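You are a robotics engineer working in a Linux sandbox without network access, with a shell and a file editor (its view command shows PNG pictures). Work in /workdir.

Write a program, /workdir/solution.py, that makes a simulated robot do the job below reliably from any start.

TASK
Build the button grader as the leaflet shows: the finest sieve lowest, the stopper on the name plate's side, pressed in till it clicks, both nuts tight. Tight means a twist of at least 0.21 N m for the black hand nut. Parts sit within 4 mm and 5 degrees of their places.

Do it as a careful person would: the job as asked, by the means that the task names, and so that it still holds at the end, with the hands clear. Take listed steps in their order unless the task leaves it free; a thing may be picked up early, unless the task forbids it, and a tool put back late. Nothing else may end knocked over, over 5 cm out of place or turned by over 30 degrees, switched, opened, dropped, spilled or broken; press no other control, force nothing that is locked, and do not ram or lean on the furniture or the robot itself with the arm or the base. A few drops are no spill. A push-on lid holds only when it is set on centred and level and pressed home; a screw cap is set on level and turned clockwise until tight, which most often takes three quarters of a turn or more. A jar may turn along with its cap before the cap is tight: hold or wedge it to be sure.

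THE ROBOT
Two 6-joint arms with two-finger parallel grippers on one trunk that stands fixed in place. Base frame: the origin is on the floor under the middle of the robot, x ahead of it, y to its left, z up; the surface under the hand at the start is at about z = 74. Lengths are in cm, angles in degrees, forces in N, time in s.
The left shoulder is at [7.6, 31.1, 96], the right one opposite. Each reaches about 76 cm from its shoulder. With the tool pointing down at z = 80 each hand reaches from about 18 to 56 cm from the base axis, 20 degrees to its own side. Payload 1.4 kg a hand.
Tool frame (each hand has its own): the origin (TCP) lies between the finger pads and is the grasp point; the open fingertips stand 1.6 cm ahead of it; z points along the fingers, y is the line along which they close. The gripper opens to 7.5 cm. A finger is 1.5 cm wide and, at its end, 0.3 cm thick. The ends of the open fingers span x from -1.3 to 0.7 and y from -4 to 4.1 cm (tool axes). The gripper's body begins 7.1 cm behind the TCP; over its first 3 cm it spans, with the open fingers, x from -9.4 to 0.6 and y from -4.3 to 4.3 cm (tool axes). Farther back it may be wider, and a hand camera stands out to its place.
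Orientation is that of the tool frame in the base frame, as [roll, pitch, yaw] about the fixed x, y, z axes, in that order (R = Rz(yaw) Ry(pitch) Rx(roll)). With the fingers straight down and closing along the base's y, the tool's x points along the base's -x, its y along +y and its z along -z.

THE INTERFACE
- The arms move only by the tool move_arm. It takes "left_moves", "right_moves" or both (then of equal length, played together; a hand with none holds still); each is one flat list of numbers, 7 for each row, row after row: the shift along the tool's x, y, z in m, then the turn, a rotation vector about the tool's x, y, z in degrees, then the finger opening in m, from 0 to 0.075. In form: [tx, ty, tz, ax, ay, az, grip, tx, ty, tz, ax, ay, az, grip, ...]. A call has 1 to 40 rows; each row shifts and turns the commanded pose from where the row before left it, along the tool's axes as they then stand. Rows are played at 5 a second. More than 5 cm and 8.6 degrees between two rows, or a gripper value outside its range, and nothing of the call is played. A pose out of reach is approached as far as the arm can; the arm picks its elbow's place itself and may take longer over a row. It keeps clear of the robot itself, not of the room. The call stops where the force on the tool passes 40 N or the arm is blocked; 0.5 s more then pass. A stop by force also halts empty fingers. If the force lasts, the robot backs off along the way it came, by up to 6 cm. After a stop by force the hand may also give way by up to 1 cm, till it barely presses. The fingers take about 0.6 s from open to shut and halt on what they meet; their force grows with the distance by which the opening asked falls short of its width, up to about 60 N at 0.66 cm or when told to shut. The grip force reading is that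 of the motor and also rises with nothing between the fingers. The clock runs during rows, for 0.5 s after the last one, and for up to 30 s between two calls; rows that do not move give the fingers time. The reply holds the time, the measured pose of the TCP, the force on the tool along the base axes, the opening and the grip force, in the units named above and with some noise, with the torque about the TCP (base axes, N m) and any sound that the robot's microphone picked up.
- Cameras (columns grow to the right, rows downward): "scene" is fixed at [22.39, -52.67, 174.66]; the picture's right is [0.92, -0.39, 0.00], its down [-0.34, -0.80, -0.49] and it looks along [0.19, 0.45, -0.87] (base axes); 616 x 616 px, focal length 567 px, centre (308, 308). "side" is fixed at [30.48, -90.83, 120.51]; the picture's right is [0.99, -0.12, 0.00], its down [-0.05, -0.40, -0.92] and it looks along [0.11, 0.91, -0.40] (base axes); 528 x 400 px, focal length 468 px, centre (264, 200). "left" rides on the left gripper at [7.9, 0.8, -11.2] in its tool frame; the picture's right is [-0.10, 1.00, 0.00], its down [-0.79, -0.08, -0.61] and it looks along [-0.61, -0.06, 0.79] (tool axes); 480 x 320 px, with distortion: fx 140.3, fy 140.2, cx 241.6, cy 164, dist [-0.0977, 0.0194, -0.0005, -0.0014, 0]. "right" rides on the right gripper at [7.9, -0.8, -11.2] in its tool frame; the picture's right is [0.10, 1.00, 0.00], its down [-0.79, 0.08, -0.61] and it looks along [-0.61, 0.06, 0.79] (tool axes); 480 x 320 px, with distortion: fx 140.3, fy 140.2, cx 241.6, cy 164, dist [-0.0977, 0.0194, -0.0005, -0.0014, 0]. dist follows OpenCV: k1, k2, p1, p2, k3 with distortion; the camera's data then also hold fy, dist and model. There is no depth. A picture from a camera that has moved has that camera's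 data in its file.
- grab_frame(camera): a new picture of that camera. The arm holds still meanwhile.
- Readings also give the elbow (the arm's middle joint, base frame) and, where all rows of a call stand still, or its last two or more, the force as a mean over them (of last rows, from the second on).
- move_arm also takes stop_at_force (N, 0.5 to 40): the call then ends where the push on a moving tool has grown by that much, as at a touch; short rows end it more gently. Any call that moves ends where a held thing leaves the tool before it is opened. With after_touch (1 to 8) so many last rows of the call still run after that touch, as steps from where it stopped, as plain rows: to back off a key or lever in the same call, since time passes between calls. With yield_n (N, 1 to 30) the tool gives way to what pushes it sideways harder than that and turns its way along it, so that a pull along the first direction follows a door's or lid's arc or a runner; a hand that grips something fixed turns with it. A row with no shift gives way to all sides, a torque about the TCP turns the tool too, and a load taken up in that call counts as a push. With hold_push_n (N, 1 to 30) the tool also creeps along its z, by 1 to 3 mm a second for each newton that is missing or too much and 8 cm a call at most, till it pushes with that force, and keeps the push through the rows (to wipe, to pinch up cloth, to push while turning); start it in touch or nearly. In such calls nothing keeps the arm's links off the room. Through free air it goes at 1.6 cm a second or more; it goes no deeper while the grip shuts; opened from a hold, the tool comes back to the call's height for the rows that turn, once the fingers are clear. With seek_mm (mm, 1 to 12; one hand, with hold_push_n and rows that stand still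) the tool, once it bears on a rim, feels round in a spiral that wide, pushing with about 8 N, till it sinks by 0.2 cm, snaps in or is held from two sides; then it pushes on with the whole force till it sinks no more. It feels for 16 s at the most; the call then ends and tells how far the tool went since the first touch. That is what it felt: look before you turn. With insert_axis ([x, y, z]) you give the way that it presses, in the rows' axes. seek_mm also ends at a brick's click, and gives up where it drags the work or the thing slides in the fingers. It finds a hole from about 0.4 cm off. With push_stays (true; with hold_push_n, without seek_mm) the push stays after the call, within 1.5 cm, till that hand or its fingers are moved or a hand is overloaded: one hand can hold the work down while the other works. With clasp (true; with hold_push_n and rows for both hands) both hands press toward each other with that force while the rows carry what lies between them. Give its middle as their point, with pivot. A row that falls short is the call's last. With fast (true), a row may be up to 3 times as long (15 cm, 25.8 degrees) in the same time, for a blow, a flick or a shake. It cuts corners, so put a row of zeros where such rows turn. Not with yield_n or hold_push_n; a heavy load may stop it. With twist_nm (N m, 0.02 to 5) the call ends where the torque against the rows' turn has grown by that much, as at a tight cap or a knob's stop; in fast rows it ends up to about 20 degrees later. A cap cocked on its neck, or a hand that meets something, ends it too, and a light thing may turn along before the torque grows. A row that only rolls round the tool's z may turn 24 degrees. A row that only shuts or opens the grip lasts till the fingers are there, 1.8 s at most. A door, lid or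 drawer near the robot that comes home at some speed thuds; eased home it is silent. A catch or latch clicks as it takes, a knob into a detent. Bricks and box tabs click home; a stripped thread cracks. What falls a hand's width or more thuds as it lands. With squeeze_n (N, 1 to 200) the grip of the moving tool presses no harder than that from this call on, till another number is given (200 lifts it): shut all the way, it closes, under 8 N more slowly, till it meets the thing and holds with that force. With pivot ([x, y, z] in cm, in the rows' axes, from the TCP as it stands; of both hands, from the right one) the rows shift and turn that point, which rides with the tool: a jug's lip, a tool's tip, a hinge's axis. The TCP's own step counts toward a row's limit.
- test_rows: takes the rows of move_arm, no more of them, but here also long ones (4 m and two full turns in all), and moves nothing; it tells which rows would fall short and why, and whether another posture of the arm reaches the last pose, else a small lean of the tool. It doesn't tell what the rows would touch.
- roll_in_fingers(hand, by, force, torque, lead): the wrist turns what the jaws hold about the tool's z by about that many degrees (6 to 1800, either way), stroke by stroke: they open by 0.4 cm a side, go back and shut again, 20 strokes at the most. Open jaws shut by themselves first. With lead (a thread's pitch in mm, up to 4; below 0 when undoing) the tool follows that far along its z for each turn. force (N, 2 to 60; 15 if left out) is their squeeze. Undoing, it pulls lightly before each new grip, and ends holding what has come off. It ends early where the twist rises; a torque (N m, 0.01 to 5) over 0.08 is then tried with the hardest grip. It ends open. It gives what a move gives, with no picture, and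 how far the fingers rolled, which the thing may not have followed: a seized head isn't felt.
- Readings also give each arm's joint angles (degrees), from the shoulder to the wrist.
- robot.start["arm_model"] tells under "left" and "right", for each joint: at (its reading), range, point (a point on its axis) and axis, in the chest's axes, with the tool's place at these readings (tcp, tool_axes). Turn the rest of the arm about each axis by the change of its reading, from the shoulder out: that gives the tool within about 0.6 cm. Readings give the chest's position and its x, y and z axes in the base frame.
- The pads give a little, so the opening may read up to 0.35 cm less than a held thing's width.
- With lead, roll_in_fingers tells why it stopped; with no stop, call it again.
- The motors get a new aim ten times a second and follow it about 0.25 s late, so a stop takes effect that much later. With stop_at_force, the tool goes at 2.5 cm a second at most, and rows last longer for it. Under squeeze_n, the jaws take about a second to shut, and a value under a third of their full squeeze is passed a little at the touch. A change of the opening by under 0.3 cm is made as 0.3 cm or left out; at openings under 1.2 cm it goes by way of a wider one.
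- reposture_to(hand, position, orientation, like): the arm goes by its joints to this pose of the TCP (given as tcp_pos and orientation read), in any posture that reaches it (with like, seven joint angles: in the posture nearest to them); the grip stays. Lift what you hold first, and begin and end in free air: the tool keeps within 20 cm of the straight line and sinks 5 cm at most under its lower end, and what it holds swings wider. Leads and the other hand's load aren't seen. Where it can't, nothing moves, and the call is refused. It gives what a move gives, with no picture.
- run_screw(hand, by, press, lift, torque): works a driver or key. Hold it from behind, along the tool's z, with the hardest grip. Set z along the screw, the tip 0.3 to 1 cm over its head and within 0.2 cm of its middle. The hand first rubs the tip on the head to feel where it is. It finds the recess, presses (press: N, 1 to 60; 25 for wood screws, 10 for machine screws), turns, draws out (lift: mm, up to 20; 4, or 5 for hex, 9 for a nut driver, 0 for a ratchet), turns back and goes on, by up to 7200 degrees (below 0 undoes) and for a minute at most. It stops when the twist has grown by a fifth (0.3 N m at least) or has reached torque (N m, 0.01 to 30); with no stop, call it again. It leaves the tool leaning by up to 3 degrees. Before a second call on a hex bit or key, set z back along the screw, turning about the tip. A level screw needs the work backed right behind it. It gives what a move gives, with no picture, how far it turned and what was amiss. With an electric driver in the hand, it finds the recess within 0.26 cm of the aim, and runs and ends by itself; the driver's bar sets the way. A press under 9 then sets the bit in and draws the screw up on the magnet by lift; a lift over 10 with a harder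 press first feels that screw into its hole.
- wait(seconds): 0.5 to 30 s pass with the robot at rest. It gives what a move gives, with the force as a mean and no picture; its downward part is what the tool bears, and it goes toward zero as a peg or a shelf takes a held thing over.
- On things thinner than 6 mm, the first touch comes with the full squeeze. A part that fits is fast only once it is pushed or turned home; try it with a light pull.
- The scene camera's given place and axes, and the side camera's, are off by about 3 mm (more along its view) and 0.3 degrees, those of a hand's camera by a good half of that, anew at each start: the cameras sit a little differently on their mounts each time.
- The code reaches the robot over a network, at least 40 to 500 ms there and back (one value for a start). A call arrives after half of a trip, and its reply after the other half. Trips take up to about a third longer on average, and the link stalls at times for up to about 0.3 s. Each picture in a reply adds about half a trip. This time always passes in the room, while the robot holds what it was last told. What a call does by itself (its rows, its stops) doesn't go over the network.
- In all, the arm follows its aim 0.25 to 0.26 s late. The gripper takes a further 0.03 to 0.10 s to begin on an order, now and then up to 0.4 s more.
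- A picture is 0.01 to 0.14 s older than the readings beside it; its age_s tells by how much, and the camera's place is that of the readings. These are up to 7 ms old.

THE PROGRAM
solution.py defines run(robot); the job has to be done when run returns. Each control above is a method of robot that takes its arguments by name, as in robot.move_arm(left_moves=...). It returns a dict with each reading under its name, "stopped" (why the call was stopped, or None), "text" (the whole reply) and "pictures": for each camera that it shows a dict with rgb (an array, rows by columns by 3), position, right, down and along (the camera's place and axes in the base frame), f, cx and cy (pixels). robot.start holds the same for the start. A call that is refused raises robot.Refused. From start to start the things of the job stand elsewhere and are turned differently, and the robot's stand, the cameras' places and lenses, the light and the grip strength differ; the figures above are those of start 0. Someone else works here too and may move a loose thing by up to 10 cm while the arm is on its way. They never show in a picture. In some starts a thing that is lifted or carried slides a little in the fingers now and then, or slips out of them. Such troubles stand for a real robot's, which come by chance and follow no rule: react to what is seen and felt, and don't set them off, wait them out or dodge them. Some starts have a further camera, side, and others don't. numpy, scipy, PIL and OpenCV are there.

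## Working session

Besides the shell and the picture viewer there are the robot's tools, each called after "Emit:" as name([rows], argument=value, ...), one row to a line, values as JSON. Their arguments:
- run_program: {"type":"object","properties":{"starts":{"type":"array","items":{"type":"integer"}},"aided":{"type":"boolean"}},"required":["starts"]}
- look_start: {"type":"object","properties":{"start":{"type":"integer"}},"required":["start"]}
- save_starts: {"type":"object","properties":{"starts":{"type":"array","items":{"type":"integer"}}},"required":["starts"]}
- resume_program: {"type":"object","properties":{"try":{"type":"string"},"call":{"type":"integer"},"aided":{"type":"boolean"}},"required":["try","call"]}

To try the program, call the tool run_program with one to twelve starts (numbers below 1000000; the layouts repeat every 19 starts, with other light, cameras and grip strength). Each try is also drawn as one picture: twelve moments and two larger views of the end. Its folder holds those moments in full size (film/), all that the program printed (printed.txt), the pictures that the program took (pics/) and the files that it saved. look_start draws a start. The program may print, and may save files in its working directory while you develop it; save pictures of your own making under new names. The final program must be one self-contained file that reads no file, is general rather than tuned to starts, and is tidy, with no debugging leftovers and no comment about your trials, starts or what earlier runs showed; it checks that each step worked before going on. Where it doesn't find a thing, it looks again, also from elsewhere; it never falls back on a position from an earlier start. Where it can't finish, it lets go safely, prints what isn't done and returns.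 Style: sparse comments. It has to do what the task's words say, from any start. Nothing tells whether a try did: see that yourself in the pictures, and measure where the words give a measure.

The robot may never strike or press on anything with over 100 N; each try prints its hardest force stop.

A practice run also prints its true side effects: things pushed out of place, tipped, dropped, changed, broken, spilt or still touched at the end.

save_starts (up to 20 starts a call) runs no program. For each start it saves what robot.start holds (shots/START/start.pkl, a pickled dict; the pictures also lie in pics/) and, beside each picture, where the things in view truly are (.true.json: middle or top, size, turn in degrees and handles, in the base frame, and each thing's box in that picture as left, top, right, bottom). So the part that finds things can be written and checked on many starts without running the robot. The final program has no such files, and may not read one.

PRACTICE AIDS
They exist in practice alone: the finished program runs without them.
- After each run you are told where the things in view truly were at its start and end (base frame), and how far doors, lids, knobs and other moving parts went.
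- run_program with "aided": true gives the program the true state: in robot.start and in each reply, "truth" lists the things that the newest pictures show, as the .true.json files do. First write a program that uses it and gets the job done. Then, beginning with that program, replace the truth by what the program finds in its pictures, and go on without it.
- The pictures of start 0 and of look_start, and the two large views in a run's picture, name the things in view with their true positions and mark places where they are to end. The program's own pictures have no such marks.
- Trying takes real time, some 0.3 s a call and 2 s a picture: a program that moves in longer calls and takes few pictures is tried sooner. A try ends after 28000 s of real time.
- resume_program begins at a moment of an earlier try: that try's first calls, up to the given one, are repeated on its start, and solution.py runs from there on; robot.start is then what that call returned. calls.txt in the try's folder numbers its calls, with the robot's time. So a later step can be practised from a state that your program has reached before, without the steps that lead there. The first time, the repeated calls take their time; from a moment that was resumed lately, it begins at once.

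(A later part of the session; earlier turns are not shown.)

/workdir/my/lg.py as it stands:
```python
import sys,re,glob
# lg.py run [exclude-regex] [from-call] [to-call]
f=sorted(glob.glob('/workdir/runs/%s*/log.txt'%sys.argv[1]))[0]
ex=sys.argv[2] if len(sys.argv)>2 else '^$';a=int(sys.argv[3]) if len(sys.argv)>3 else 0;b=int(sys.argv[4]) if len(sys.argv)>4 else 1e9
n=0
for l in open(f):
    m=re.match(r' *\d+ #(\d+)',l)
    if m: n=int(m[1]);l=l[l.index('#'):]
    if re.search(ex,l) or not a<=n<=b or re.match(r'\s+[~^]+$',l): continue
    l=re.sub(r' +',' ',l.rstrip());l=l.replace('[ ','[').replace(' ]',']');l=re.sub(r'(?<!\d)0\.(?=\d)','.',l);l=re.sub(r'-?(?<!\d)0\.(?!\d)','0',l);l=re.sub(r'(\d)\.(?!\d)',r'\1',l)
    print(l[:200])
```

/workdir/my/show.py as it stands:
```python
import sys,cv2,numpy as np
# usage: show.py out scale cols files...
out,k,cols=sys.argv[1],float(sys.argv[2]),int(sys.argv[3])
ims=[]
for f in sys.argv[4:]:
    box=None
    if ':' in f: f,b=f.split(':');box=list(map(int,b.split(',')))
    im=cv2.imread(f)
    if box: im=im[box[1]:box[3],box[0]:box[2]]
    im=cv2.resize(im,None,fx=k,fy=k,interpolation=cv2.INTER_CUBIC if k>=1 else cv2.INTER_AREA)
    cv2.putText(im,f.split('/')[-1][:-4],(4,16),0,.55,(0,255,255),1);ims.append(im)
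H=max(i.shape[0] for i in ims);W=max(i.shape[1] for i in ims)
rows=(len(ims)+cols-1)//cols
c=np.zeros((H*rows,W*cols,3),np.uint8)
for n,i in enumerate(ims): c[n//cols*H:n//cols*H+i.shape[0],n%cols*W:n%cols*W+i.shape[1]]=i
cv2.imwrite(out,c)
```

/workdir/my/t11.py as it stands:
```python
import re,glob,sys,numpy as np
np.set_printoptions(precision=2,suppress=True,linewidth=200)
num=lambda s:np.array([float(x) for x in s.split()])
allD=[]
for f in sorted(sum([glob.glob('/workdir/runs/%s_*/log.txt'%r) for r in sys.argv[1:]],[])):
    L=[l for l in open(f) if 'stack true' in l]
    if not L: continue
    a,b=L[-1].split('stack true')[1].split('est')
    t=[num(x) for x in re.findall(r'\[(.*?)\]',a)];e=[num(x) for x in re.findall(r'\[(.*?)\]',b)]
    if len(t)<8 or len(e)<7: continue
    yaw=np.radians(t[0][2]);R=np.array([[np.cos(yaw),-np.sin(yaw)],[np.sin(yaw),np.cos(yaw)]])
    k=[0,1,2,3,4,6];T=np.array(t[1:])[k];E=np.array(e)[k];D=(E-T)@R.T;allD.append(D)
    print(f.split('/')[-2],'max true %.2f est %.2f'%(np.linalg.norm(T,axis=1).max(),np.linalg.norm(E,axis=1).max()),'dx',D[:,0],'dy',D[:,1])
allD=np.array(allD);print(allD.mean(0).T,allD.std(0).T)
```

Emit:
run_program(starts=[86,87,88,89,90,91,92,93,94,95,96,97], aided=true)

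```text
start 86: the program ran to its end; ended at 1768 s after 790 calls; force stops 0; side effects: none; picture: runs/051_start86/film.png
truly, at the start (base frame, cm): grader base middle [59.9, 7.9, 86.4], turned -95.0 degrees; white catch pan middle [66.6, 46.5, 75.5], turned 137.0 degrees; red sieve middle [58.9, -13.9, 75.5], turned 165.0 degrees; yellow sieve middle [38.6, 31.5, 75.5], turned 84.0 degrees; green sieve middle [57.5, -31.5, 75.5], turned -78.0 degrees; blue sieve middle [43.7, 47.8, 75.5], turned -77.0 degrees; black sieve middle [36.6, -15.0, 75.5], turned -114.0 degrees; wooden lid middle [60.4, 28.9, 75.5], turned 12.0 degrees; cross bar middle [34.0, 10.7, 74.6], turned -118.0 degrees; rubber buffer middle [41.6, -46.7, 74.5], turned 77.0 degrees; rubber buffer middle [30.9, -39.7, 74.5], turned -143.0 degrees; orange stopper middle [46.7, 9.5, 75.1], turned -133.0 degrees; black hand nut middle [46.4, -42.4, 74.8], turned -90.0 degrees; black hand nut middle [36.5, -27.0, 74.8], turned -95.0 degrees
truly, at the end (base frame, cm): grader base middle [41.7, -7.7, 86.4], turned -63.0 degrees; white catch pan middle [41.6, -7.6, 78.8], turned 27.0 degrees; red sieve middle [41.7, -7.7, 81.3], turned -153.0 degrees; yellow sieve middle [41.6, -7.8, 83.8], turned 117.0 degrees; green sieve middle [41.6, -7.8, 86.3], turned -63.0 degrees; blue sieve middle [41.6, -7.9, 88.8], turned -63.0 degrees; black sieve middle [41.5, -7.8, 91.3], turned 27.0 degrees; wooden lid middle [41.5, -7.8, 93.8], turned -63.0 degrees; cross bar middle [41.7, -7.8, 96.1], turned -63.0 degrees; rubber buffer middle [45.8, -15.9, 97.2], turned 64.0 degrees; rubber buffer middle [37.5, 0.5, 97.2], turned 2.0 degrees; orange stopper middle [38.8, -9.1, 93.9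], turned -166.0 degrees; black hand nut middle [37.5, 0.5, 98.5], turned -16.0 degrees; black hand nut middle [45.8, -15.9, 98.5], turned -69.0 degrees
Setback: no clear way for the left hand
DONE

start 87: the program ran to its end; ended at 1699 s after 766 calls; force stops 0; side effects: none; picture: runs/051_start87/film.png
truly, at the start (base frame, cm): grader base middle [53.5, 10.1, 86.4], turned 179.0 degrees; white catch pan middle [63.5, 48.3, 75.5], turned -68.0 degrees; red sieve middle [63.7, -6.2, 75.5], turned 73.0 degrees; yellow sieve middle [34.2, 28.5, 75.5], turned -95.0 degrees; green sieve middle [53.1, -28.2, 75.5], turned -90.0 degrees; blue sieve middle [46.6, 48.5, 75.5], turned -103.0 degrees; black sieve middle [39.0, -13.0, 75.5], turned 11.0 degrees; wooden lid middle [61.9, 27.0, 75.5], turned -94.0 degrees; cross bar middle [36.6, 9.2, 74.6], turned 85.0 degrees; rubber buffer middle [42.6, -24.2, 74.5], turned -83.0 degrees; rubber buffer middle [61.0, -42.5, 74.5], turned 83.0 degrees; orange stopper middle [43.1, -35.4, 75.1], turned -125.0 degrees; black hand nut middle [28.2, -1.6, 74.8], turned 113.0 degrees; black hand nut middle [52.7, -2.2, 74.8], turned 53.0 degrees
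truly, at the end (base frame, cm): grader base middle [42.9, 5.5, 86.4], turned -112.0 degrees; white catch pan middle [42.9, 5.5, 78.8], turned -22.0 degrees; red sieve middle [42.9, 5.5, 81.3], turned 158.0 degrees; yellow sieve middle [42.9, 5.5, 83.8], turned -22.0 degrees; green sieve middle [42.9, 5.5, 86.3], turned -22.0 degrees; blue sieve middle [42.9, 5.5, 88.8], turned -22.0 degrees; black sieve middle [42.9, 5.5, 91.3], turned 68.0 degrees; wooden lid middle [42.8, 5.5, 93.8], turned -112.0 degrees; cross bar middle [42.8, 5.5, 96.1], turned 68.0 degrees; rubber buffer middle [39.4, -3.0, 97.2], turned -36.0 degrees; rubber buffer middle [46.3, 14.0, 97.2], turned 154.0 degrees; orange stopper middle [40.0, 6.6, 93.9], turned -57.0 degrees; black hand nut middle [46.4, 14.0, 98.5], turned -169.0 degrees; black hand nut middle [39.4, -3.0, 98.5], turned 50.0 degrees
Setback: the bar is not where it was
Setback: a move was stopped: stopped in row 6 (right hand): the held thing left the tool; the commanded pose is now the measured one
DONE

start 88: the program ran to its end; ended at 1489 s after 686 calls; force stops 0; side effects: none; picture: runs/051_start88/film.png
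truly, at the start (base frame, cm): grader base middle [48.7, 6.1, 86.4], turned -83.0 degrees; white catch pan middle [55.7, 46.4, 75.5], turned 11.0 degrees; red sieve middle [60.6, -18.3, 75.5], turned 0.0 degrees; yellow sieve middle [37.3, 26.0, 75.5], turned -90.0 degrees; green sieve middle [60.7, -33.7, 75.5], turned -139.0 degrees; blue sieve middle [37.0, 43.0, 75.5], turned 70.0 degrees; black sieve middle [40.3, -19.1, 75.5], turned -102.0 degrees; wooden lid middle [57.0, 27.7, 75.5], turned -78.0 degrees; cross bar middle [31.0, 0.4, 74.6], turned -99.0 degrees; rubber buffer middle [33.8, -35.7, 74.5], turned -12.0 degrees; rubber buffer middle [52.3, -46.4, 74.5], turned -98.0 degrees; orange stopper middle [65.1, 2.8, 75.1], turned -9.0 degrees; black hand nut middle [34.1, -31.0, 74.8], turned 110.0 degrees; black hand nut middle [46.1, -38.0, 74.8], turned 54.0 degrees
truly, at the end (base frame, cm): grader base middle [41.6, -14.1, 86.4], turned -102.0 degrees; white catch pan middle [41.6, -14.1, 78.8], turned -102.0 degrees; red sieve middle [41.6, -14.1, 81.3], turned 78.0 degrees; yellow sieve middle [41.5, -14.0, 83.8], turned 168.0 degrees; green sieve middle [41.5, -14.0, 86.3], turned -102.0 degrees; blue sieve middle [41.5, -13.9, 88.8], turned -12.0 degrees; black sieve middle [41.5, -14.0, 91.3], turned -102.0 degrees; wooden lid middle [41.5, -14.0, 93.8], turned -101.0 degrees; cross bar middle [41.5, -14.0, 96.1], turned -102.0 degrees; rubber buffer middle [43.4, -5.1, 97.2], turned 112.0 degrees; rubber buffer middle [39.6, -23.1, 97.2], turned -9.0 degrees; orange stopper middle [38.6, -13.4, 93.9], turned -81.0 degrees; black hand nut middle [43.5, -5.1, 98.5], turned 156.0 degrees; black hand nut middle [39.7, -23.1, 98.5], turned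 105.0 degrees
Setback: the green is not where it was
DONE

start 89: the program ran to its end; ended at 1511 s after 739 calls; force stops 0; side effects: none; picture: runs/051_start89/film.png
truly, at the start (base frame, cm): grader base middle [49.8, 10.8, 86.4], turned -91.0 degrees; white catch pan middle [61.2, 55.5, 75.5], turned -24.0 degrees; red sieve middle [63.2, -10.8, 75.5], turned 171.0 degrees; yellow sieve middle [42.6, 35.0, 75.5], turned -118.0 degrees; green sieve middle [70.4, -26.6, 75.5], turned -112.0 degrees; blue sieve middle [40.3, 55.2, 75.5], turned -123.0 degrees; black sieve middle [34.7, -11.7, 75.5], turned -103.0 degrees; wooden lid middle [59.5, 33.8, 75.5], turned -92.0 degrees; cross bar middle [34.6, 12.5, 74.6], turned 98.0 degrees; rubber buffer middle [50.2, -39.4, 74.5], turned -145.0 degrees; rubber buffer middle [44.7, -23.4, 74.5], turned -23.0 degrees; orange stopper middle [36.8, -29.7, 75.1], turned -23.0 degrees; black hand nut middle [32.4, -40.6, 74.8], turned -7.0 degrees; black hand nut middle [51.6, -19.4, 74.8], turned -16.0 degrees
truly, at the end (base frame, cm): grader base middle [41.4, 4.1, 86.4], turned -114.0 degrees; white catch pan middle [41.4, 4.1, 78.8], turned 156.0 degrees; red sieve middle [41.4, 4.1, 81.3], turned 156.0 degrees; yellow sieve middle [41.4, 4.1, 83.8], turned 156.0 degrees; green sieve middle [41.5, 4.0, 86.3], turned -24.0 degrees; blue sieve middle [41.5, 4.0, 88.8], turned 66.0 degrees; black sieve middle [41.4, 4.0, 91.3], turned -114.0 degrees; wooden lid middle [41.3, 4.1, 93.8], turned -114.0 degrees; cross bar middle [41.4, 4.1, 96.1], turned 66.0 degrees; rubber buffer middle [45.1, 12.4, 97.2], turned -71.0 degrees; rubber buffer middle [37.6, -4.3, 97.2], turned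 22.0 degrees; orange stopper middle [38.6, 5.3, 93.9], turned 32.0 degrees; black hand nut middle [45.1, 12.4, 98.5], turned 91.0 degrees; black hand nut middle [37.6, -4.3, 98.5], turned 27.0 degrees
DONE

start 90: the program ran to its end; ended at 1744 s after 774 calls; force stops 0; side effects: none; picture: runs/051_start90/film.png
truly, at the start (base frame, cm): grader base middle [51.9, 5.6, 86.4], turned -91.0 degrees; white catch pan middle [63.2, 44.8, 75.5], turned -40.0 degrees; red sieve middle [61.8, -13.9, 75.5], turned 83.0 degrees; yellow sieve middle [38.2, 29.0, 75.5], turned 80.0 degrees; green sieve middle [66.6, -40.4, 75.5], turned -103.0 degrees; blue sieve middle [44.6, 44.8, 75.5], turned -10.0 degrees; black sieve middle [36.5, -18.8, 75.5], turned -41.0 degrees; wooden lid middle [57.3, 26.1, 75.5], turned -99.0 degrees; cross bar middle [33.9, 9.9, 74.6], turned -74.0 degrees; rubber buffer middle [31.3, -45.1, 74.5], turned 53.0 degrees; rubber buffer middle [51.1, -26.5, 74.5], turned 136.0 degrees; orange stopper middle [37.4, -5.1, 75.1], turned -168.0 degrees; black hand nut middle [43.9, -31.1, 74.8], turned 62.0 degrees; black hand nut middle [47.1, -41.9, 74.8], turned -134.0 degrees
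truly, at the end (base frame, cm): grader base middle [38.9, -5.0, 86.4], turned -67.0 degrees; white catch pan middle [38.9, -4.9, 78.8], turned -67.0 degrees; red sieve middle [38.9, -4.9, 81.3], turned 113.0 degrees; yellow sieve middle [38.9, -4.9, 83.8], turned 23.0 degrees; green sieve middle [38.9, -5.0, 86.3], turned 23.0 degrees; blue sieve middle [38.9, -5.1, 88.8], turned -67.0 degrees; black sieve middle [38.8, -5.0, 91.3], turned 23.0 degrees; wooden lid middle [38.7, -5.0, 93.8], turned -67.0 degrees; cross bar middle [38.8, -5.1, 96.1], turned -67.0 degrees; rubber buffer middle [35.2, 3.4, 97.2], turned -159.0 degrees; rubber buffer middle [42.4, -13.5, 97.2], turned -156.0 degrees; orange stopper middle [35.9, -6.1, 93.9], turned 173.0 degrees; black hand nut middle [42.5, -13.5, 98.5], turned 106.0 degrees; black hand nut middle [35.3, 3.4, 98.5], turned -50.0 degrees
DONE

start 91: the program ran to its end; ended at 1592 s after 675 calls; force stops 0; side effects: none; picture: runs/051_start91/film.png
truly, at the start (base frame, cm): grader base middle [53.1, 8.4, 86.4], turned -94.0 degrees; white catch pan middle [58.4, 49.7, 75.5], turned 86.0 degrees; red sieve middle [49.7, -13.7, 75.5], turned -64.0 degrees; yellow sieve middle [39.5, 31.3, 75.5], turned 9.0 degrees; green sieve middle [64.6, -34.5, 75.5], turned 77.0 degrees; blue sieve middle [41.7, 48.7, 75.5], turned 72.0 degrees; black sieve middle [33.5, -11.7, 75.5], turned -82.0 degrees; wooden lid middle [57.5, 32.4, 75.5], turned -106.0 degrees; cross bar middle [35.5, 13.7, 74.6], turned -131.0 degrees; rubber buffer middle [63.7, -5.1, 74.5], turned 171.0 degrees; rubber buffer middle [34.9, -24.7, 74.5], turned -20.0 degrees; orange stopper middle [35.9, -37.7, 75.1],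 turned -153.0 degrees; black hand nut middle [42.0, -42.3, 74.8], turned 101.0 degrees; black hand nut middle [51.0, -41.0, 74.8], turned 18.0 degrees
truly, at the end (base frame, cm): grader base middle [44.3, 5.4, 86.4], turned -118.0 degrees; white catch pan middle [44.4, 5.4, 78.8], turned -27.0 degrees; red sieve middle [44.3, 5.3, 81.3], turned -27.0 degrees; yellow sieve middle [44.3, 5.4, 83.8], turned -117.0 degrees; green sieve middle [44.2, 5.4, 86.3], turned 153.0 degrees; blue sieve middle [44.2, 5.4, 88.8], turned -27.0 degrees; black sieve middle [44.2, 5.4, 91.3], turned -117.0 degrees; wooden lid middle [44.3, 5.4, 93.8], turned -117.0 degrees; cross bar middle [44.2, 5.5, 96.1], turned -118.0 degrees; rubber buffer middle [48.5, 13.5, 97.2], turned -166.0 degrees; rubber buffer middle [40.0, -2.8, 97.2], turned 29.0 degrees; orange stopper middle [41.6, 6.8, 93.9], turned -89.0 degrees; black hand nut middle [48.5, 13.5, 98.5], turned -165.0 degrees; black hand nut middle [40.0, -2.8, 98.5], turned 86.0 degrees
DONE

start 92: the program ran to its end; ended at 1408 s after 612 calls; force stops 0; side effects: none; picture: runs/051_start92/film.png
truly, at the start (base frame, cm): grader base middle [48.7, 4.8, 86.4], turned -88.0 degrees; white catch pan middle [59.8, 45.6, 75.5], turned 23.0 degrees; red sieve middle [53.1, -16.7, 75.5], turned -169.0 degrees; yellow sieve middle [34.2, 28.2, 75.5], turned -137.0 degrees; green sieve middle [52.8, -37.8, 75.5], turned -32.0 degrees; blue sieve middle [32.4, 49.5, 75.5], turned -20.0 degrees; black sieve middle [37.4, -16.1, 75.5], turned -96.0 degrees; wooden lid middle [53.3, 26.1, 75.5], turned -101.0 degrees; cross bar middle [32.0, 5.1, 74.6], turned 94.0 degrees; rubber buffer middle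 [40.7, -48.6, 74.5], turned -178.0 degrees; rubber buffer middle [25.4, -13.3, 74.5], turned 52.0 degrees; orange stopper middle [34.8, -38.2, 75.1], turned 153.0 degrees; black hand nut middle [37.5, -26.0, 74.8], turned -111.0 degrees; black hand nut middle [30.1, -30.4, 74.8], turned 27.0 degrees
truly, at the end (base frame, cm): grader base middle [43.2, 1.1, 86.4], turned -100.0 degrees; white catch pan middle [43.3, 1.1, 78.8], turned -100.0 degrees; red sieve middle [43.3, 1.1, 81.3], turned -100.0 degrees; yellow sieve middle [43.4, 1.1, 83.8], turned 170.0 degrees; green sieve middle [43.3, 1.1, 86.3], turned 80.0 degrees; blue sieve middle [43.2, 1.2, 88.8], turned 170.0 degrees; black sieve middle [43.1, 1.2, 91.3], turned -100.0 degrees; wooden lid middle [43.2, 1.1, 93.8], turned -100.0 degrees; cross bar middle [43.1, 1.1, 96.1], turned 80.0 degrees; rubber buffer middle [41.5, -8.0, 97.2], turned -67.0 degrees; rubber buffer middle [44.7, 10.1, 97.2], turned 63.0 degrees; orange stopper middle [40.2, 1.7, 93.9], turned 163.0 degrees; black hand nut middle [41.6, -8.0, 98.5], turned -59.0 degrees; black hand nut middle [44.7, 10.1, 98.5], turned 98.0 degrees
DONE

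start 93: the program ran to its end; ended at 1480 s after 679 calls; force stops 0; side effects: none; picture: runs/051_start93/film.png
truly, at the start (base frame, cm): grader base middle [47.5, 14.9, 86.4], turned 87.0 degrees; white catch pan middle [52.2, 56.1, 75.5], turned -69.0 degrees; red sieve middle [48.8, -7.2, 75.5], turned 7.0 degrees; yellow sieve middle [25.9, 34.9, 75.5], turned 62.0 degrees; green sieve middle [53.0, -23.1, 75.5], turned -127.0 degrees; blue sieve middle [34.0, 55.9, 75.5], turned 35.0 degrees; black sieve middle [33.9, -9.1, 75.5], turned -91.0 degrees; wooden lid middle [42.5, 36.2, 75.5], turned -103.0 degrees; cross bar middle [30.5, 13.4, 74.6], turned -104.0 degrees; rubber buffer middle [39.4, -22.3, 74.5], turned 76.0 degrees; rubber buffer middle [40.2, -34.0, 74.5], turned 32.0 degrees; orange stopper middle [39.7, -28.0, 75.1], turned 136.0 degrees; black hand nut middle [19.7, 9.7, 74.8], turned 1.0 degrees; black hand nut middle [21.6, -21.1, 74.8], turned 147.0 degrees; leaflet middle [74.3, 8.3, 87.3], turned -88.0 degrees
truly, at the end (base frame, cm): grader base middle [41.7, 1.5, 86.4], turned 85.0 degrees; white catch pan middle [41.8, 1.6, 78.8], turned 175.0 degrees; red sieve middle [41.7, 1.7, 81.3], turned -5.0 degrees; yellow sieve middle [41.7, 1.6, 83.8], turned -95.0 degrees; green sieve middle [41.6, 1.6, 86.3], turned -95.0 degrees; blue sieve middle [41.5, 1.6, 88.8], turned -95.0 degrees; black sieve middle [41.5, 1.5, 91.3], turned -95.0 degrees; wooden lid middle [41.5, 1.5, 93.8], turned 85.0 degrees; cross bar middle [41.7, 1.5, 96.1], turned -95.0 degrees; rubber buffer middle [42.5, 10.7, 97.2], turned 50.0 degrees; rubber buffer middle [40.8, -7.7, 97.2], turned 112.0 degrees; orange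 stopper middle [44.5, 1.2, 93.9], turned 130.0 degrees; black hand nut middle [40.8, -7.6, 98.5], turned 37.0 degrees; black hand nut middle [42.6, 10.7, 98.5], turned -160.0 degrees
DONE

start 94: the program ran to its end; ended at 1465 s after 669 calls; force stops 0; side effects: none; picture: runs/051_start94/film.png
truly, at the start (base frame, cm): grader base middle [49.3, 3.9, 86.4], turned -97.0 degrees; white catch pan middle [56.8, 50.1, 75.5], turned -112.0 degrees; red sieve middle [58.3, -17.7, 75.5], turned -85.0 degrees; yellow sieve middle [37.4, 26.1, 75.5], turned 23.0 degrees; green sieve middle [63.2, -33.1, 75.5], turned -111.0 degrees; blue sieve middle [35.7, 43.4, 75.5], turned -157.0 degrees; black sieve middle [43.4, -17.7, 75.5], turned -93.0 degrees; wooden lid middle [60.6, 31.6, 75.5], turned 175.0 degrees; cross bar middle [34.3, 4.9, 74.6], turned -71.0 degrees; rubber buffer middle [30.1, -30.2, 74.5], turned 154.0 degrees; rubber buffer middle [61.4, -44.0, 74.5], turned 168.0 degrees; orange stopper middle [30.4, -22.7, 75.1], turned 78.0 degrees; black hand nut middle [42.8, -30.7, 74.8], turned 123.0 degrees; black hand nut middle [32.7, -14.5, 74.8], turned -165.0 degrees
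truly, at the end (base frame, cm): grader base middle [42.4, -2.0, 86.4], turned -82.0 degrees; white catch pan middle [42.5, -1.9, 78.8], turned -172.0 degrees; red sieve middle [42.5, -1.9, 81.3], turned 8.0 degrees; yellow sieve middle [42.5, -1.8, 83.8], turned -82.0 degrees; green sieve middle [42.5, -1.9, 86.3], turned -82.0 degrees; blue sieve middle [42.4, -2.0, 88.8], turned 98.0 degrees; black sieve middle [42.5, -2.0, 91.3], turned -82.0 degrees; wooden lid middle [42.5, -1.9, 93.8], turned -82.0 degrees; cross bar middle [42.4, -2.1, 96.1], turned -82.0 degrees; rubber buffer middle [41.2, 7.1, 97.2], turned -174.0 degrees; rubber buffer middle [43.7, -11.2, 97.2], turned -102.0 degrees; orange stopper middle [39.6, -2.4, 93.9], turned 44.0 degrees; black hand nut middle [41.1, 7.1, 98.5], turned 174.0 degrees; black hand nut middle [43.7, -11.1, 98.5], turned -145.0 degrees
Setback: a move was stopped: stopped in row 5 (left hand): the held thing left the tool; the commanded pose is now the measured one
DONE

start 95: the program ran to its end; ended at 1596 s after 739 calls; force stops 0; side effects: none; picture: runs/051_start95/film.png
truly, at the start (base frame, cm): grader base middle [49.3, 14.6, 86.4], turned -84.0 degrees; white catch pan middle [64.0, 55.2, 75.5], turned 103.0 degrees; red sieve middle [60.8, -7.1, 75.5], turned 95.0 degrees; yellow sieve middle [45.7, 37.6, 75.5], turned -83.0 degrees; green sieve middle [72.7, -22.5, 75.5], turned 113.0 degrees; blue sieve middle [47.2, 53.6, 75.5], turned -122.0 degrees; black sieve middle [44.1, -6.2, 75.5], turned -91.0 degrees; wooden lid middle [60.6, 34.4, 75.5], turned -94.0 degrees; cross bar middle [29.7, 25.6, 74.6], turned 91.0 degrees; rubber buffer middle [38.4, -40.3,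 74.5], turned -65.0 degrees; rubber buffer middle [30.8, -2.6, 74.5], turned 49.0 degrees; orange stopper middle [33.0, -22.9, 75.1], turned -157.0 degrees; black hand nut middle [33.2, -12.1, 74.8], turned -123.0 degrees; black hand nut middle [48.9, -21.3, 74.8], turned -140.0 degrees
truly, at the end (base frame, cm): grader base middle [43.6, 2.0, 86.4], turned -93.0 degrees; white catch pan middle [43.6, 2.0, 78.8], turned -3.0 degrees; red sieve middle [43.6, 2.1, 81.3], turned 177.0 degrees; yellow sieve middle [43.6, 2.0, 83.8], turned 177.0 degrees; green sieve middle [43.6, 2.0, 86.3], turned 177.0 degrees; blue sieve middle [43.5, 2.0, 88.8], turned 87.0 degrees; black sieve middle [43.4, 2.1, 91.3], turned -93.0 degrees; wooden lid middle [43.4, 2.1, 93.8], turned -93.0 degrees; cross bar middle [43.5, 1.9, 96.1], turned 87.0 degrees; rubber buffer middle [43.0, -7.2, 97.2], turned 33.0 degrees; rubber buffer middle [44.0, 11.1, 97.2], turned 26.0 degrees; orange stopper middle [40.5, 2.3, 93.9], turned 171.0 degrees; black hand nut middle [43.1, -7.2, 98.5], turned -119.0 degrees; black hand nut middle [44.1, 11.2, 98.5], turned -82.0 degrees
Setback: a move was stopped: stopped in row 10 (left hand): the held thing left the tool; the commanded pose is now the measured one
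DONE

start 96: the program ran to its end; ended at 1489 s after 717 calls; force stops 0; side effects: none; picture: runs/051_start96/film.png
truly, at the start (base frame, cm): grader base middle [45.1, 9.4, 86.4], turned 177.0 degrees; white catch pan middle [54.7, 48.4, 75.5], turned -120.0 degrees; red sieve middle [50.5, -8.3, 75.5], turned 109.0 degrees; yellow sieve middle [31.0, 32.3, 75.5], turned 70.0 degrees; green sieve middle [36.2, -28.8, 75.5], turned 170.0 degrees; blue sieve middle [35.6, 56.3, 75.5], turned 83.0 degrees; black sieve middle [27.1, -13.8, 75.5], turned 165.0 degrees; wooden lid middle [49.1, 26.3, 75.5], turned -66.0 degrees; cross bar middle [23.2, 7.0, 74.6], turned 112.0 degrees; rubber buffer middle [32.0, -39.1, 74.5], turned 179.0 degrees; rubber buffer middle [49.9, -23.9, 74.5], turned 158.0 degrees; orange stopper middle [37.6, -7.7, 75.1], turned 22.0 degrees; black hand nut middle [20.9, -26.5, 74.8], turned 179.0 degrees; black hand nut middle [22.1, -32.1, 74.8], turned 153.0 degrees
truly, at the end (base frame, cm): grader base middle [34.9, 2.7, 86.4], turned -155.0 degrees; white catch pan middle [35.0, 2.8, 78.8], turned -155.0 degrees; red sieve middle [35.1, 2.8, 81.3], turned -155.0 degrees; yellow sieve middle [35.1, 2.7, 83.8], turned 115.0 degrees; green sieve middle [35.1, 2.7, 86.3], turned -154.0 degrees; blue sieve middle [35.0, 2.7, 88.8], turned 26.0 degrees; black sieve middle [35.1, 2.7, 91.3], turned -64.0 degrees; wooden lid middle [35.2, 2.7, 93.8], turned -154.0 degrees; cross bar middle [34.8, 2.8, 96.1], turned 25.0 degrees; rubber buffer middle [43.2, 6.8, 97.2], turned -96.0 degrees; rubber buffer middle [26.6, -1.2, 97.2], turned 159.0 degrees; orange stopper middle [33.9, 5.4, 93.9], turned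 17.0 degrees; black hand nut middle [43.2, 6.7, 98.5], turned -72.0 degrees; black hand nut middle [26.6, -1.2, 98.5], turned -129.0 degrees
DONE

start 97: the program ran to its end; ended at 1754 s after 728 calls; force stops 0; side effects: none; picture: runs/051_start97/film.png
truly, at the start (base frame, cm): grader base middle [43.4, 12.6, 86.4], turned -172.0 degrees; white catch pan middle [47.8, 63.7, 75.5], turned -179.0 degrees; red sieve middle [47.4, -4.4, 75.5], turned -98.0 degrees; yellow sieve middle [34.2, 33.6, 75.5], turned 0.0 degrees; green sieve middle [41.1, -29.1, 75.5], turned -178.0 degrees; blue sieve middle [30.8, 53.0, 75.5], turned 104.0 degrees; black sieve middle [28.5, -5.4, 75.5], turned -74.0 degrees; wooden lid middle [49.7, 38.9, 75.5], turned 78.0 degrees; cross bar middle [26.7, 15.5, 74.6], turned -86.0 degrees; rubber buffer middle [61.7, -10.5, 74.5], turned -121.0 degrees; rubber buffer middle [39.6, -18.0, 74.5], turned -171.0 degrees; orange stopper middle [18.1, -2.2, 75.1], turned 82.0 degrees; black hand nut middle [21.1, 15.4, 74.8], turned -172.0 degrees; black hand nut middle [24.0, -17.8, 74.8], turned 116.0 degrees
truly, at the end (base frame, cm): grader base middle [38.6, 5.8, 86.4], turned -146.0 degrees; white catch pan middle [38.7, 5.9, 78.8], turned -146.0 degrees; red sieve middle [38.6, 6.0, 81.3], turned -56.0 degrees; yellow sieve middle [38.6, 6.0, 83.8], turned 34.0 degrees; green sieve middle [38.6, 6.0, 86.3], turned -146.0 degrees; blue sieve middle [38.5, 5.9, 88.8], turned 124.0 degrees; black sieve middle [38.5, 5.9, 91.3], turned 34.0 degrees; wooden lid middle [38.5, 5.9, 93.8], turned -146.0 degrees; cross bar middle [38.6, 5.7, 96.1], turned -146.0 degrees; rubber buffer middle [46.2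, 10.9, 97.2], turned -88.0 degrees; rubber buffer middle [30.9, 0.7, 97.2], turned -148.0 degrees; orange stopper middle [36.8, 8.4, 93.9], turned 134.0 degrees; black hand nut middle [46.3, 10.9, 98.5], turned -178.0 degrees; black hand nut middle [31.0, 0.7, 98.5], turned 172.0 degrees
Setback: the stopper is not where it was
Setback: the base is not where it was
DONE
```

```bash
cd /workdir && export OMP_NUM_THREADS=1 OPENBLAS_NUM_THREADS=1; python3 my/lg.py 051_start97 'stops so far|STATE|reach' | grep -B12 -A12 "base is not" | cut -c1-220; python3 my/t11.py 051 | cut -c1-250; python3 my/lg.py 051_start96 'stops so far|STATE|reach' | tail -12 | cut -c1-260
```

```text
#445 sight buffer [22 11] rel [9.14 -.02 22.71 .02 .08 -.14] TRUE [9.29 .01 22.69] -1.0 2 hand [-.34 -.08 .05 -.4 -1.43 -.24]
#445 let_go
#449 sight buffer [67 12] rel [9.18 -.02 22.67 .02 .12 -.14] TRUE [9.29 .01 22.69] -1.0 0
#449 == buffer
#449 pick buffer [61.9 -10.5 0] right 7.3 40
#451 sight buffer [41 34] rel [-10.04 26.47 .01 .08 -.02 -23.75] TRUE [-9.95 26.37 -.01] 25.0 0
#453 sight buffer [44 30] rel [-10.08 26.47 .01 .08 -.03 -23.75] TRUE [-9.95 26.37 -.01] 25.0 0
#456 width 2.0
#457 sight buffer [29 18] rel [-10.17 26.56 .02 .08 -.03 -23.75] TRUE [-9.9 26.46 -.01] 24.0 0
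#459 sight buffer [28 22] rel [-10.28 26.58 4.07 .44 -.24 -23.69] TRUE [-10.04 26.43 4] 24.0 1 hand [-.1 .01 .19 .32 -.87 .02]
#459 enter
#462 sight buffer [29 20] rel [-9.22 .06 25.95 .56 -.61 -.02] TRUE [-8.96 .13 25.89] 48.0 1 hand [-.1 -.01 .19 .65 -1.41 .02]
#462 TROUBLE the base is not where it was
#462 recover
#463 set_down [38.4 -13.2 -176.9]
#466 sight buffer [28 10] rel [12.36 15.59 2.16 .25 -2.89 -30.18] TRUE [12.4 15.52 2.29] 16.0 16 hand [-.11 -.01 .27 .66 -1.57 .02]
#469 let_go
#472 sight buffer [39 31] rel [10.96 15.74 .03 .09 -.03 -30.95] TRUE [11.01 15.61 -.01] 15.0 0
#475 == buffer
#475 pick buffer [38.4 -13.3 -177.2] left 2.6 25
#478 sight buffer [42 35] rel [10.98 15.72 .02 .09 -.03 -40.95] TRUE [11.01 15.61 -.01] 15.0 0
#481 sight buffer [42 30] rel [10.98 15.74 .02 .09 -.03 -40.96] TRUE [11.01 15.61 -.01] 15.0 0
#484 width 1.97
#485 sight buffer [30 17] rel [10.97 15.75 .02 .09 -.04 -40.96] TRUE [11.01 15.61 -.01] 16.0 0
#487 sight buffer [29 17] rel [10.95 16.03 4.1 .53 .09 -40.98] TRUE [10.96 15.89 4] 16.0 0 hand [-.02 -.01 .12 .17 .08 .07]
051_start86 max true 0.22 est 0.22 dx [-0.   -0.03  0.04  0.03  0.    0.  ] dy [-0.08 -0.01 -0.08 -0.13  0.    0.  ]
051_start87 max true 0.10 est 0.10 dx [ 0.03 -0.01 -0.04 -0.02  0.02  0.01] dy [-0.06  0.02 -0.01  0.01 -0.04 -0.1 ]
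051_start88 max true 0.22 est 0.15 dx [0.04 0.04 0.04 0.06 0.03 0.09] dy [-0.02  0.04 -0.03  0.01 -0.07 -0.05]
051_start89 max true 0.14 est 0.11 dx [0.05 0.04 0.01 0.04 0.05 0.07] dy [-0.08  0.06  0.03  0.14  0.09  0.  ]
051_start90 max true 0.22 est 0.18 dx [ 0.1   0.04  0.05 -0.04 -0.08  0.04] dy [-0.05  0.02 -0.04  0.05  0.03  0.01]
051_start91 max true 0.10 est 0.12 dx [-0.03  0.05 -0.06 -0.01 -0.   -0.05] dy [ 0.01  0.09  0.02  0.02 -0.01  0.01]
051_start92 max true 0.20 est 0.17 dx [ 0.02  0.   -0.04 -0.   -0.02 -0.01] dy [0.03 0.08 0.08 0.11 0.04 0.07]
051_start93 max true 0.22 est 0.20 dx [-0.06 -0.01 -0.09 -0.04 -0.01  0.02] dy [-0.19 -0.11  0.01 -0.06 -0.07 -0.08]
051_start94 max true 0.22 est 0.22 dx [ 0.02  0.04  0.04 -0.    0.04  0.04] dy [-0.03  0.03 -0.02  0.03  0.06 -0.05]
051_start95 max true 0.22 est 0.21 dx [ 0.02 -0.02 -0.01 -0.03  0.03  0.06] dy [ 0.08 -0.02  0.05  0.02  0.01  0.05]
051_start96 max true 0.32 est 0.20 dx [-0.04 -0.02 -0.05 -0.03  0.02 -0.12] dy [-0.01 -0.04 -0.01 -0.04 -0.11 -0.03]
051_start97 max true 0.22 est 0.24 dx [-0.03  0.01 -0.02 -0.02 -0.09 -0.09] dy [-0.29 -0.04 -0.02 -0.02  0.05  0.02]
[[ 0.01  0.01 -0.01 -0.01 -0.    0.01]
 [-0.06  0.01 -0.    0.01 -0.   -0.01]] [[0.04 0.03 0.05 0.03 0.04 0.06]
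 [0.09 0.05 0.04 0.07 0.06 0.05]]
#675 turn -98 -101 [.14 -.13 .43] lag [.39 .85 -.91 1.11 -1.14 3.1] h -.00
#676 turn -101 -104 [.2 -.31 .47] lag [.35 .94 -1.08 1.33 -1.31 3.49] h -.00
#677 turn -104 -102 [.06 .12 .04] lag [-.3 -.7 .55 -.27 -.75 1.29] h -.00
#681 sight nut [68 44] rel [-9.23 .11 23.69 -.29 -.05 0] TRUE [-9.21 -.12 23.39] 83.0 0
#681 == end
#684 stack true [34.9 2.7 -155] [-.1 0] [-.2 -.1] [-.2 -.1] [-.1 -.3] [0 -.3] [9.2 0] [.1 -.4] est [-.15 -.11] [-.14 -.13] [-.1 -.19] [-.13 -.06] [-.01 -.07] [.04 -.11] [.17 -.2]
#691 width 2.89
#693 stack true [34.9 2.7 -155] [-.1 0] [-.2 -.1] [-.2 -.1] [-.1 -.3] [0 -.3] [9.2 0] [.1 -.4] est [-.04 -.12] [-.15 -.11] [-.12 -.16] [-.11 -.18] [.01 -.19] [.08 -.21] [.19 -.45]
#712 stack true [34.9 2.7 -155] [-.1 0] [-.2 0] [-.2 .1] [-.2 .1] [-.1 0] [9.2 0] [-.3 .1] est [-.07 -.01] [-.17 .01] [-.17 .09] [-.17 .12] [-.04 .11] [-.07 .07] [-.15 .05]
#712 let_go
#716 stack true [34.9 2.7 -155] [-.1 0] [-.2 0] [-.2 .1] [-.2 .1] [-.1 0] [9.2 0] [-.3 .1] est [-.06 -.01] [-.16 .03] [-.15 .09] [-.16 .12] [-.07 .11] [-.11 .11] [-.18 .08]
#717 DONE
```

```bash
cd /workdir && ls runs/051_start97/o046[12]*; python3 my/show.py /tmp/a.png 1 2 runs/051_start97/o0462_right.jpg runs/051_start97/o0462_scene.jpg
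```

```text
runs/051_start97/o0462_right.jpg
runs/051_start97/o0462_scene.jpg
```

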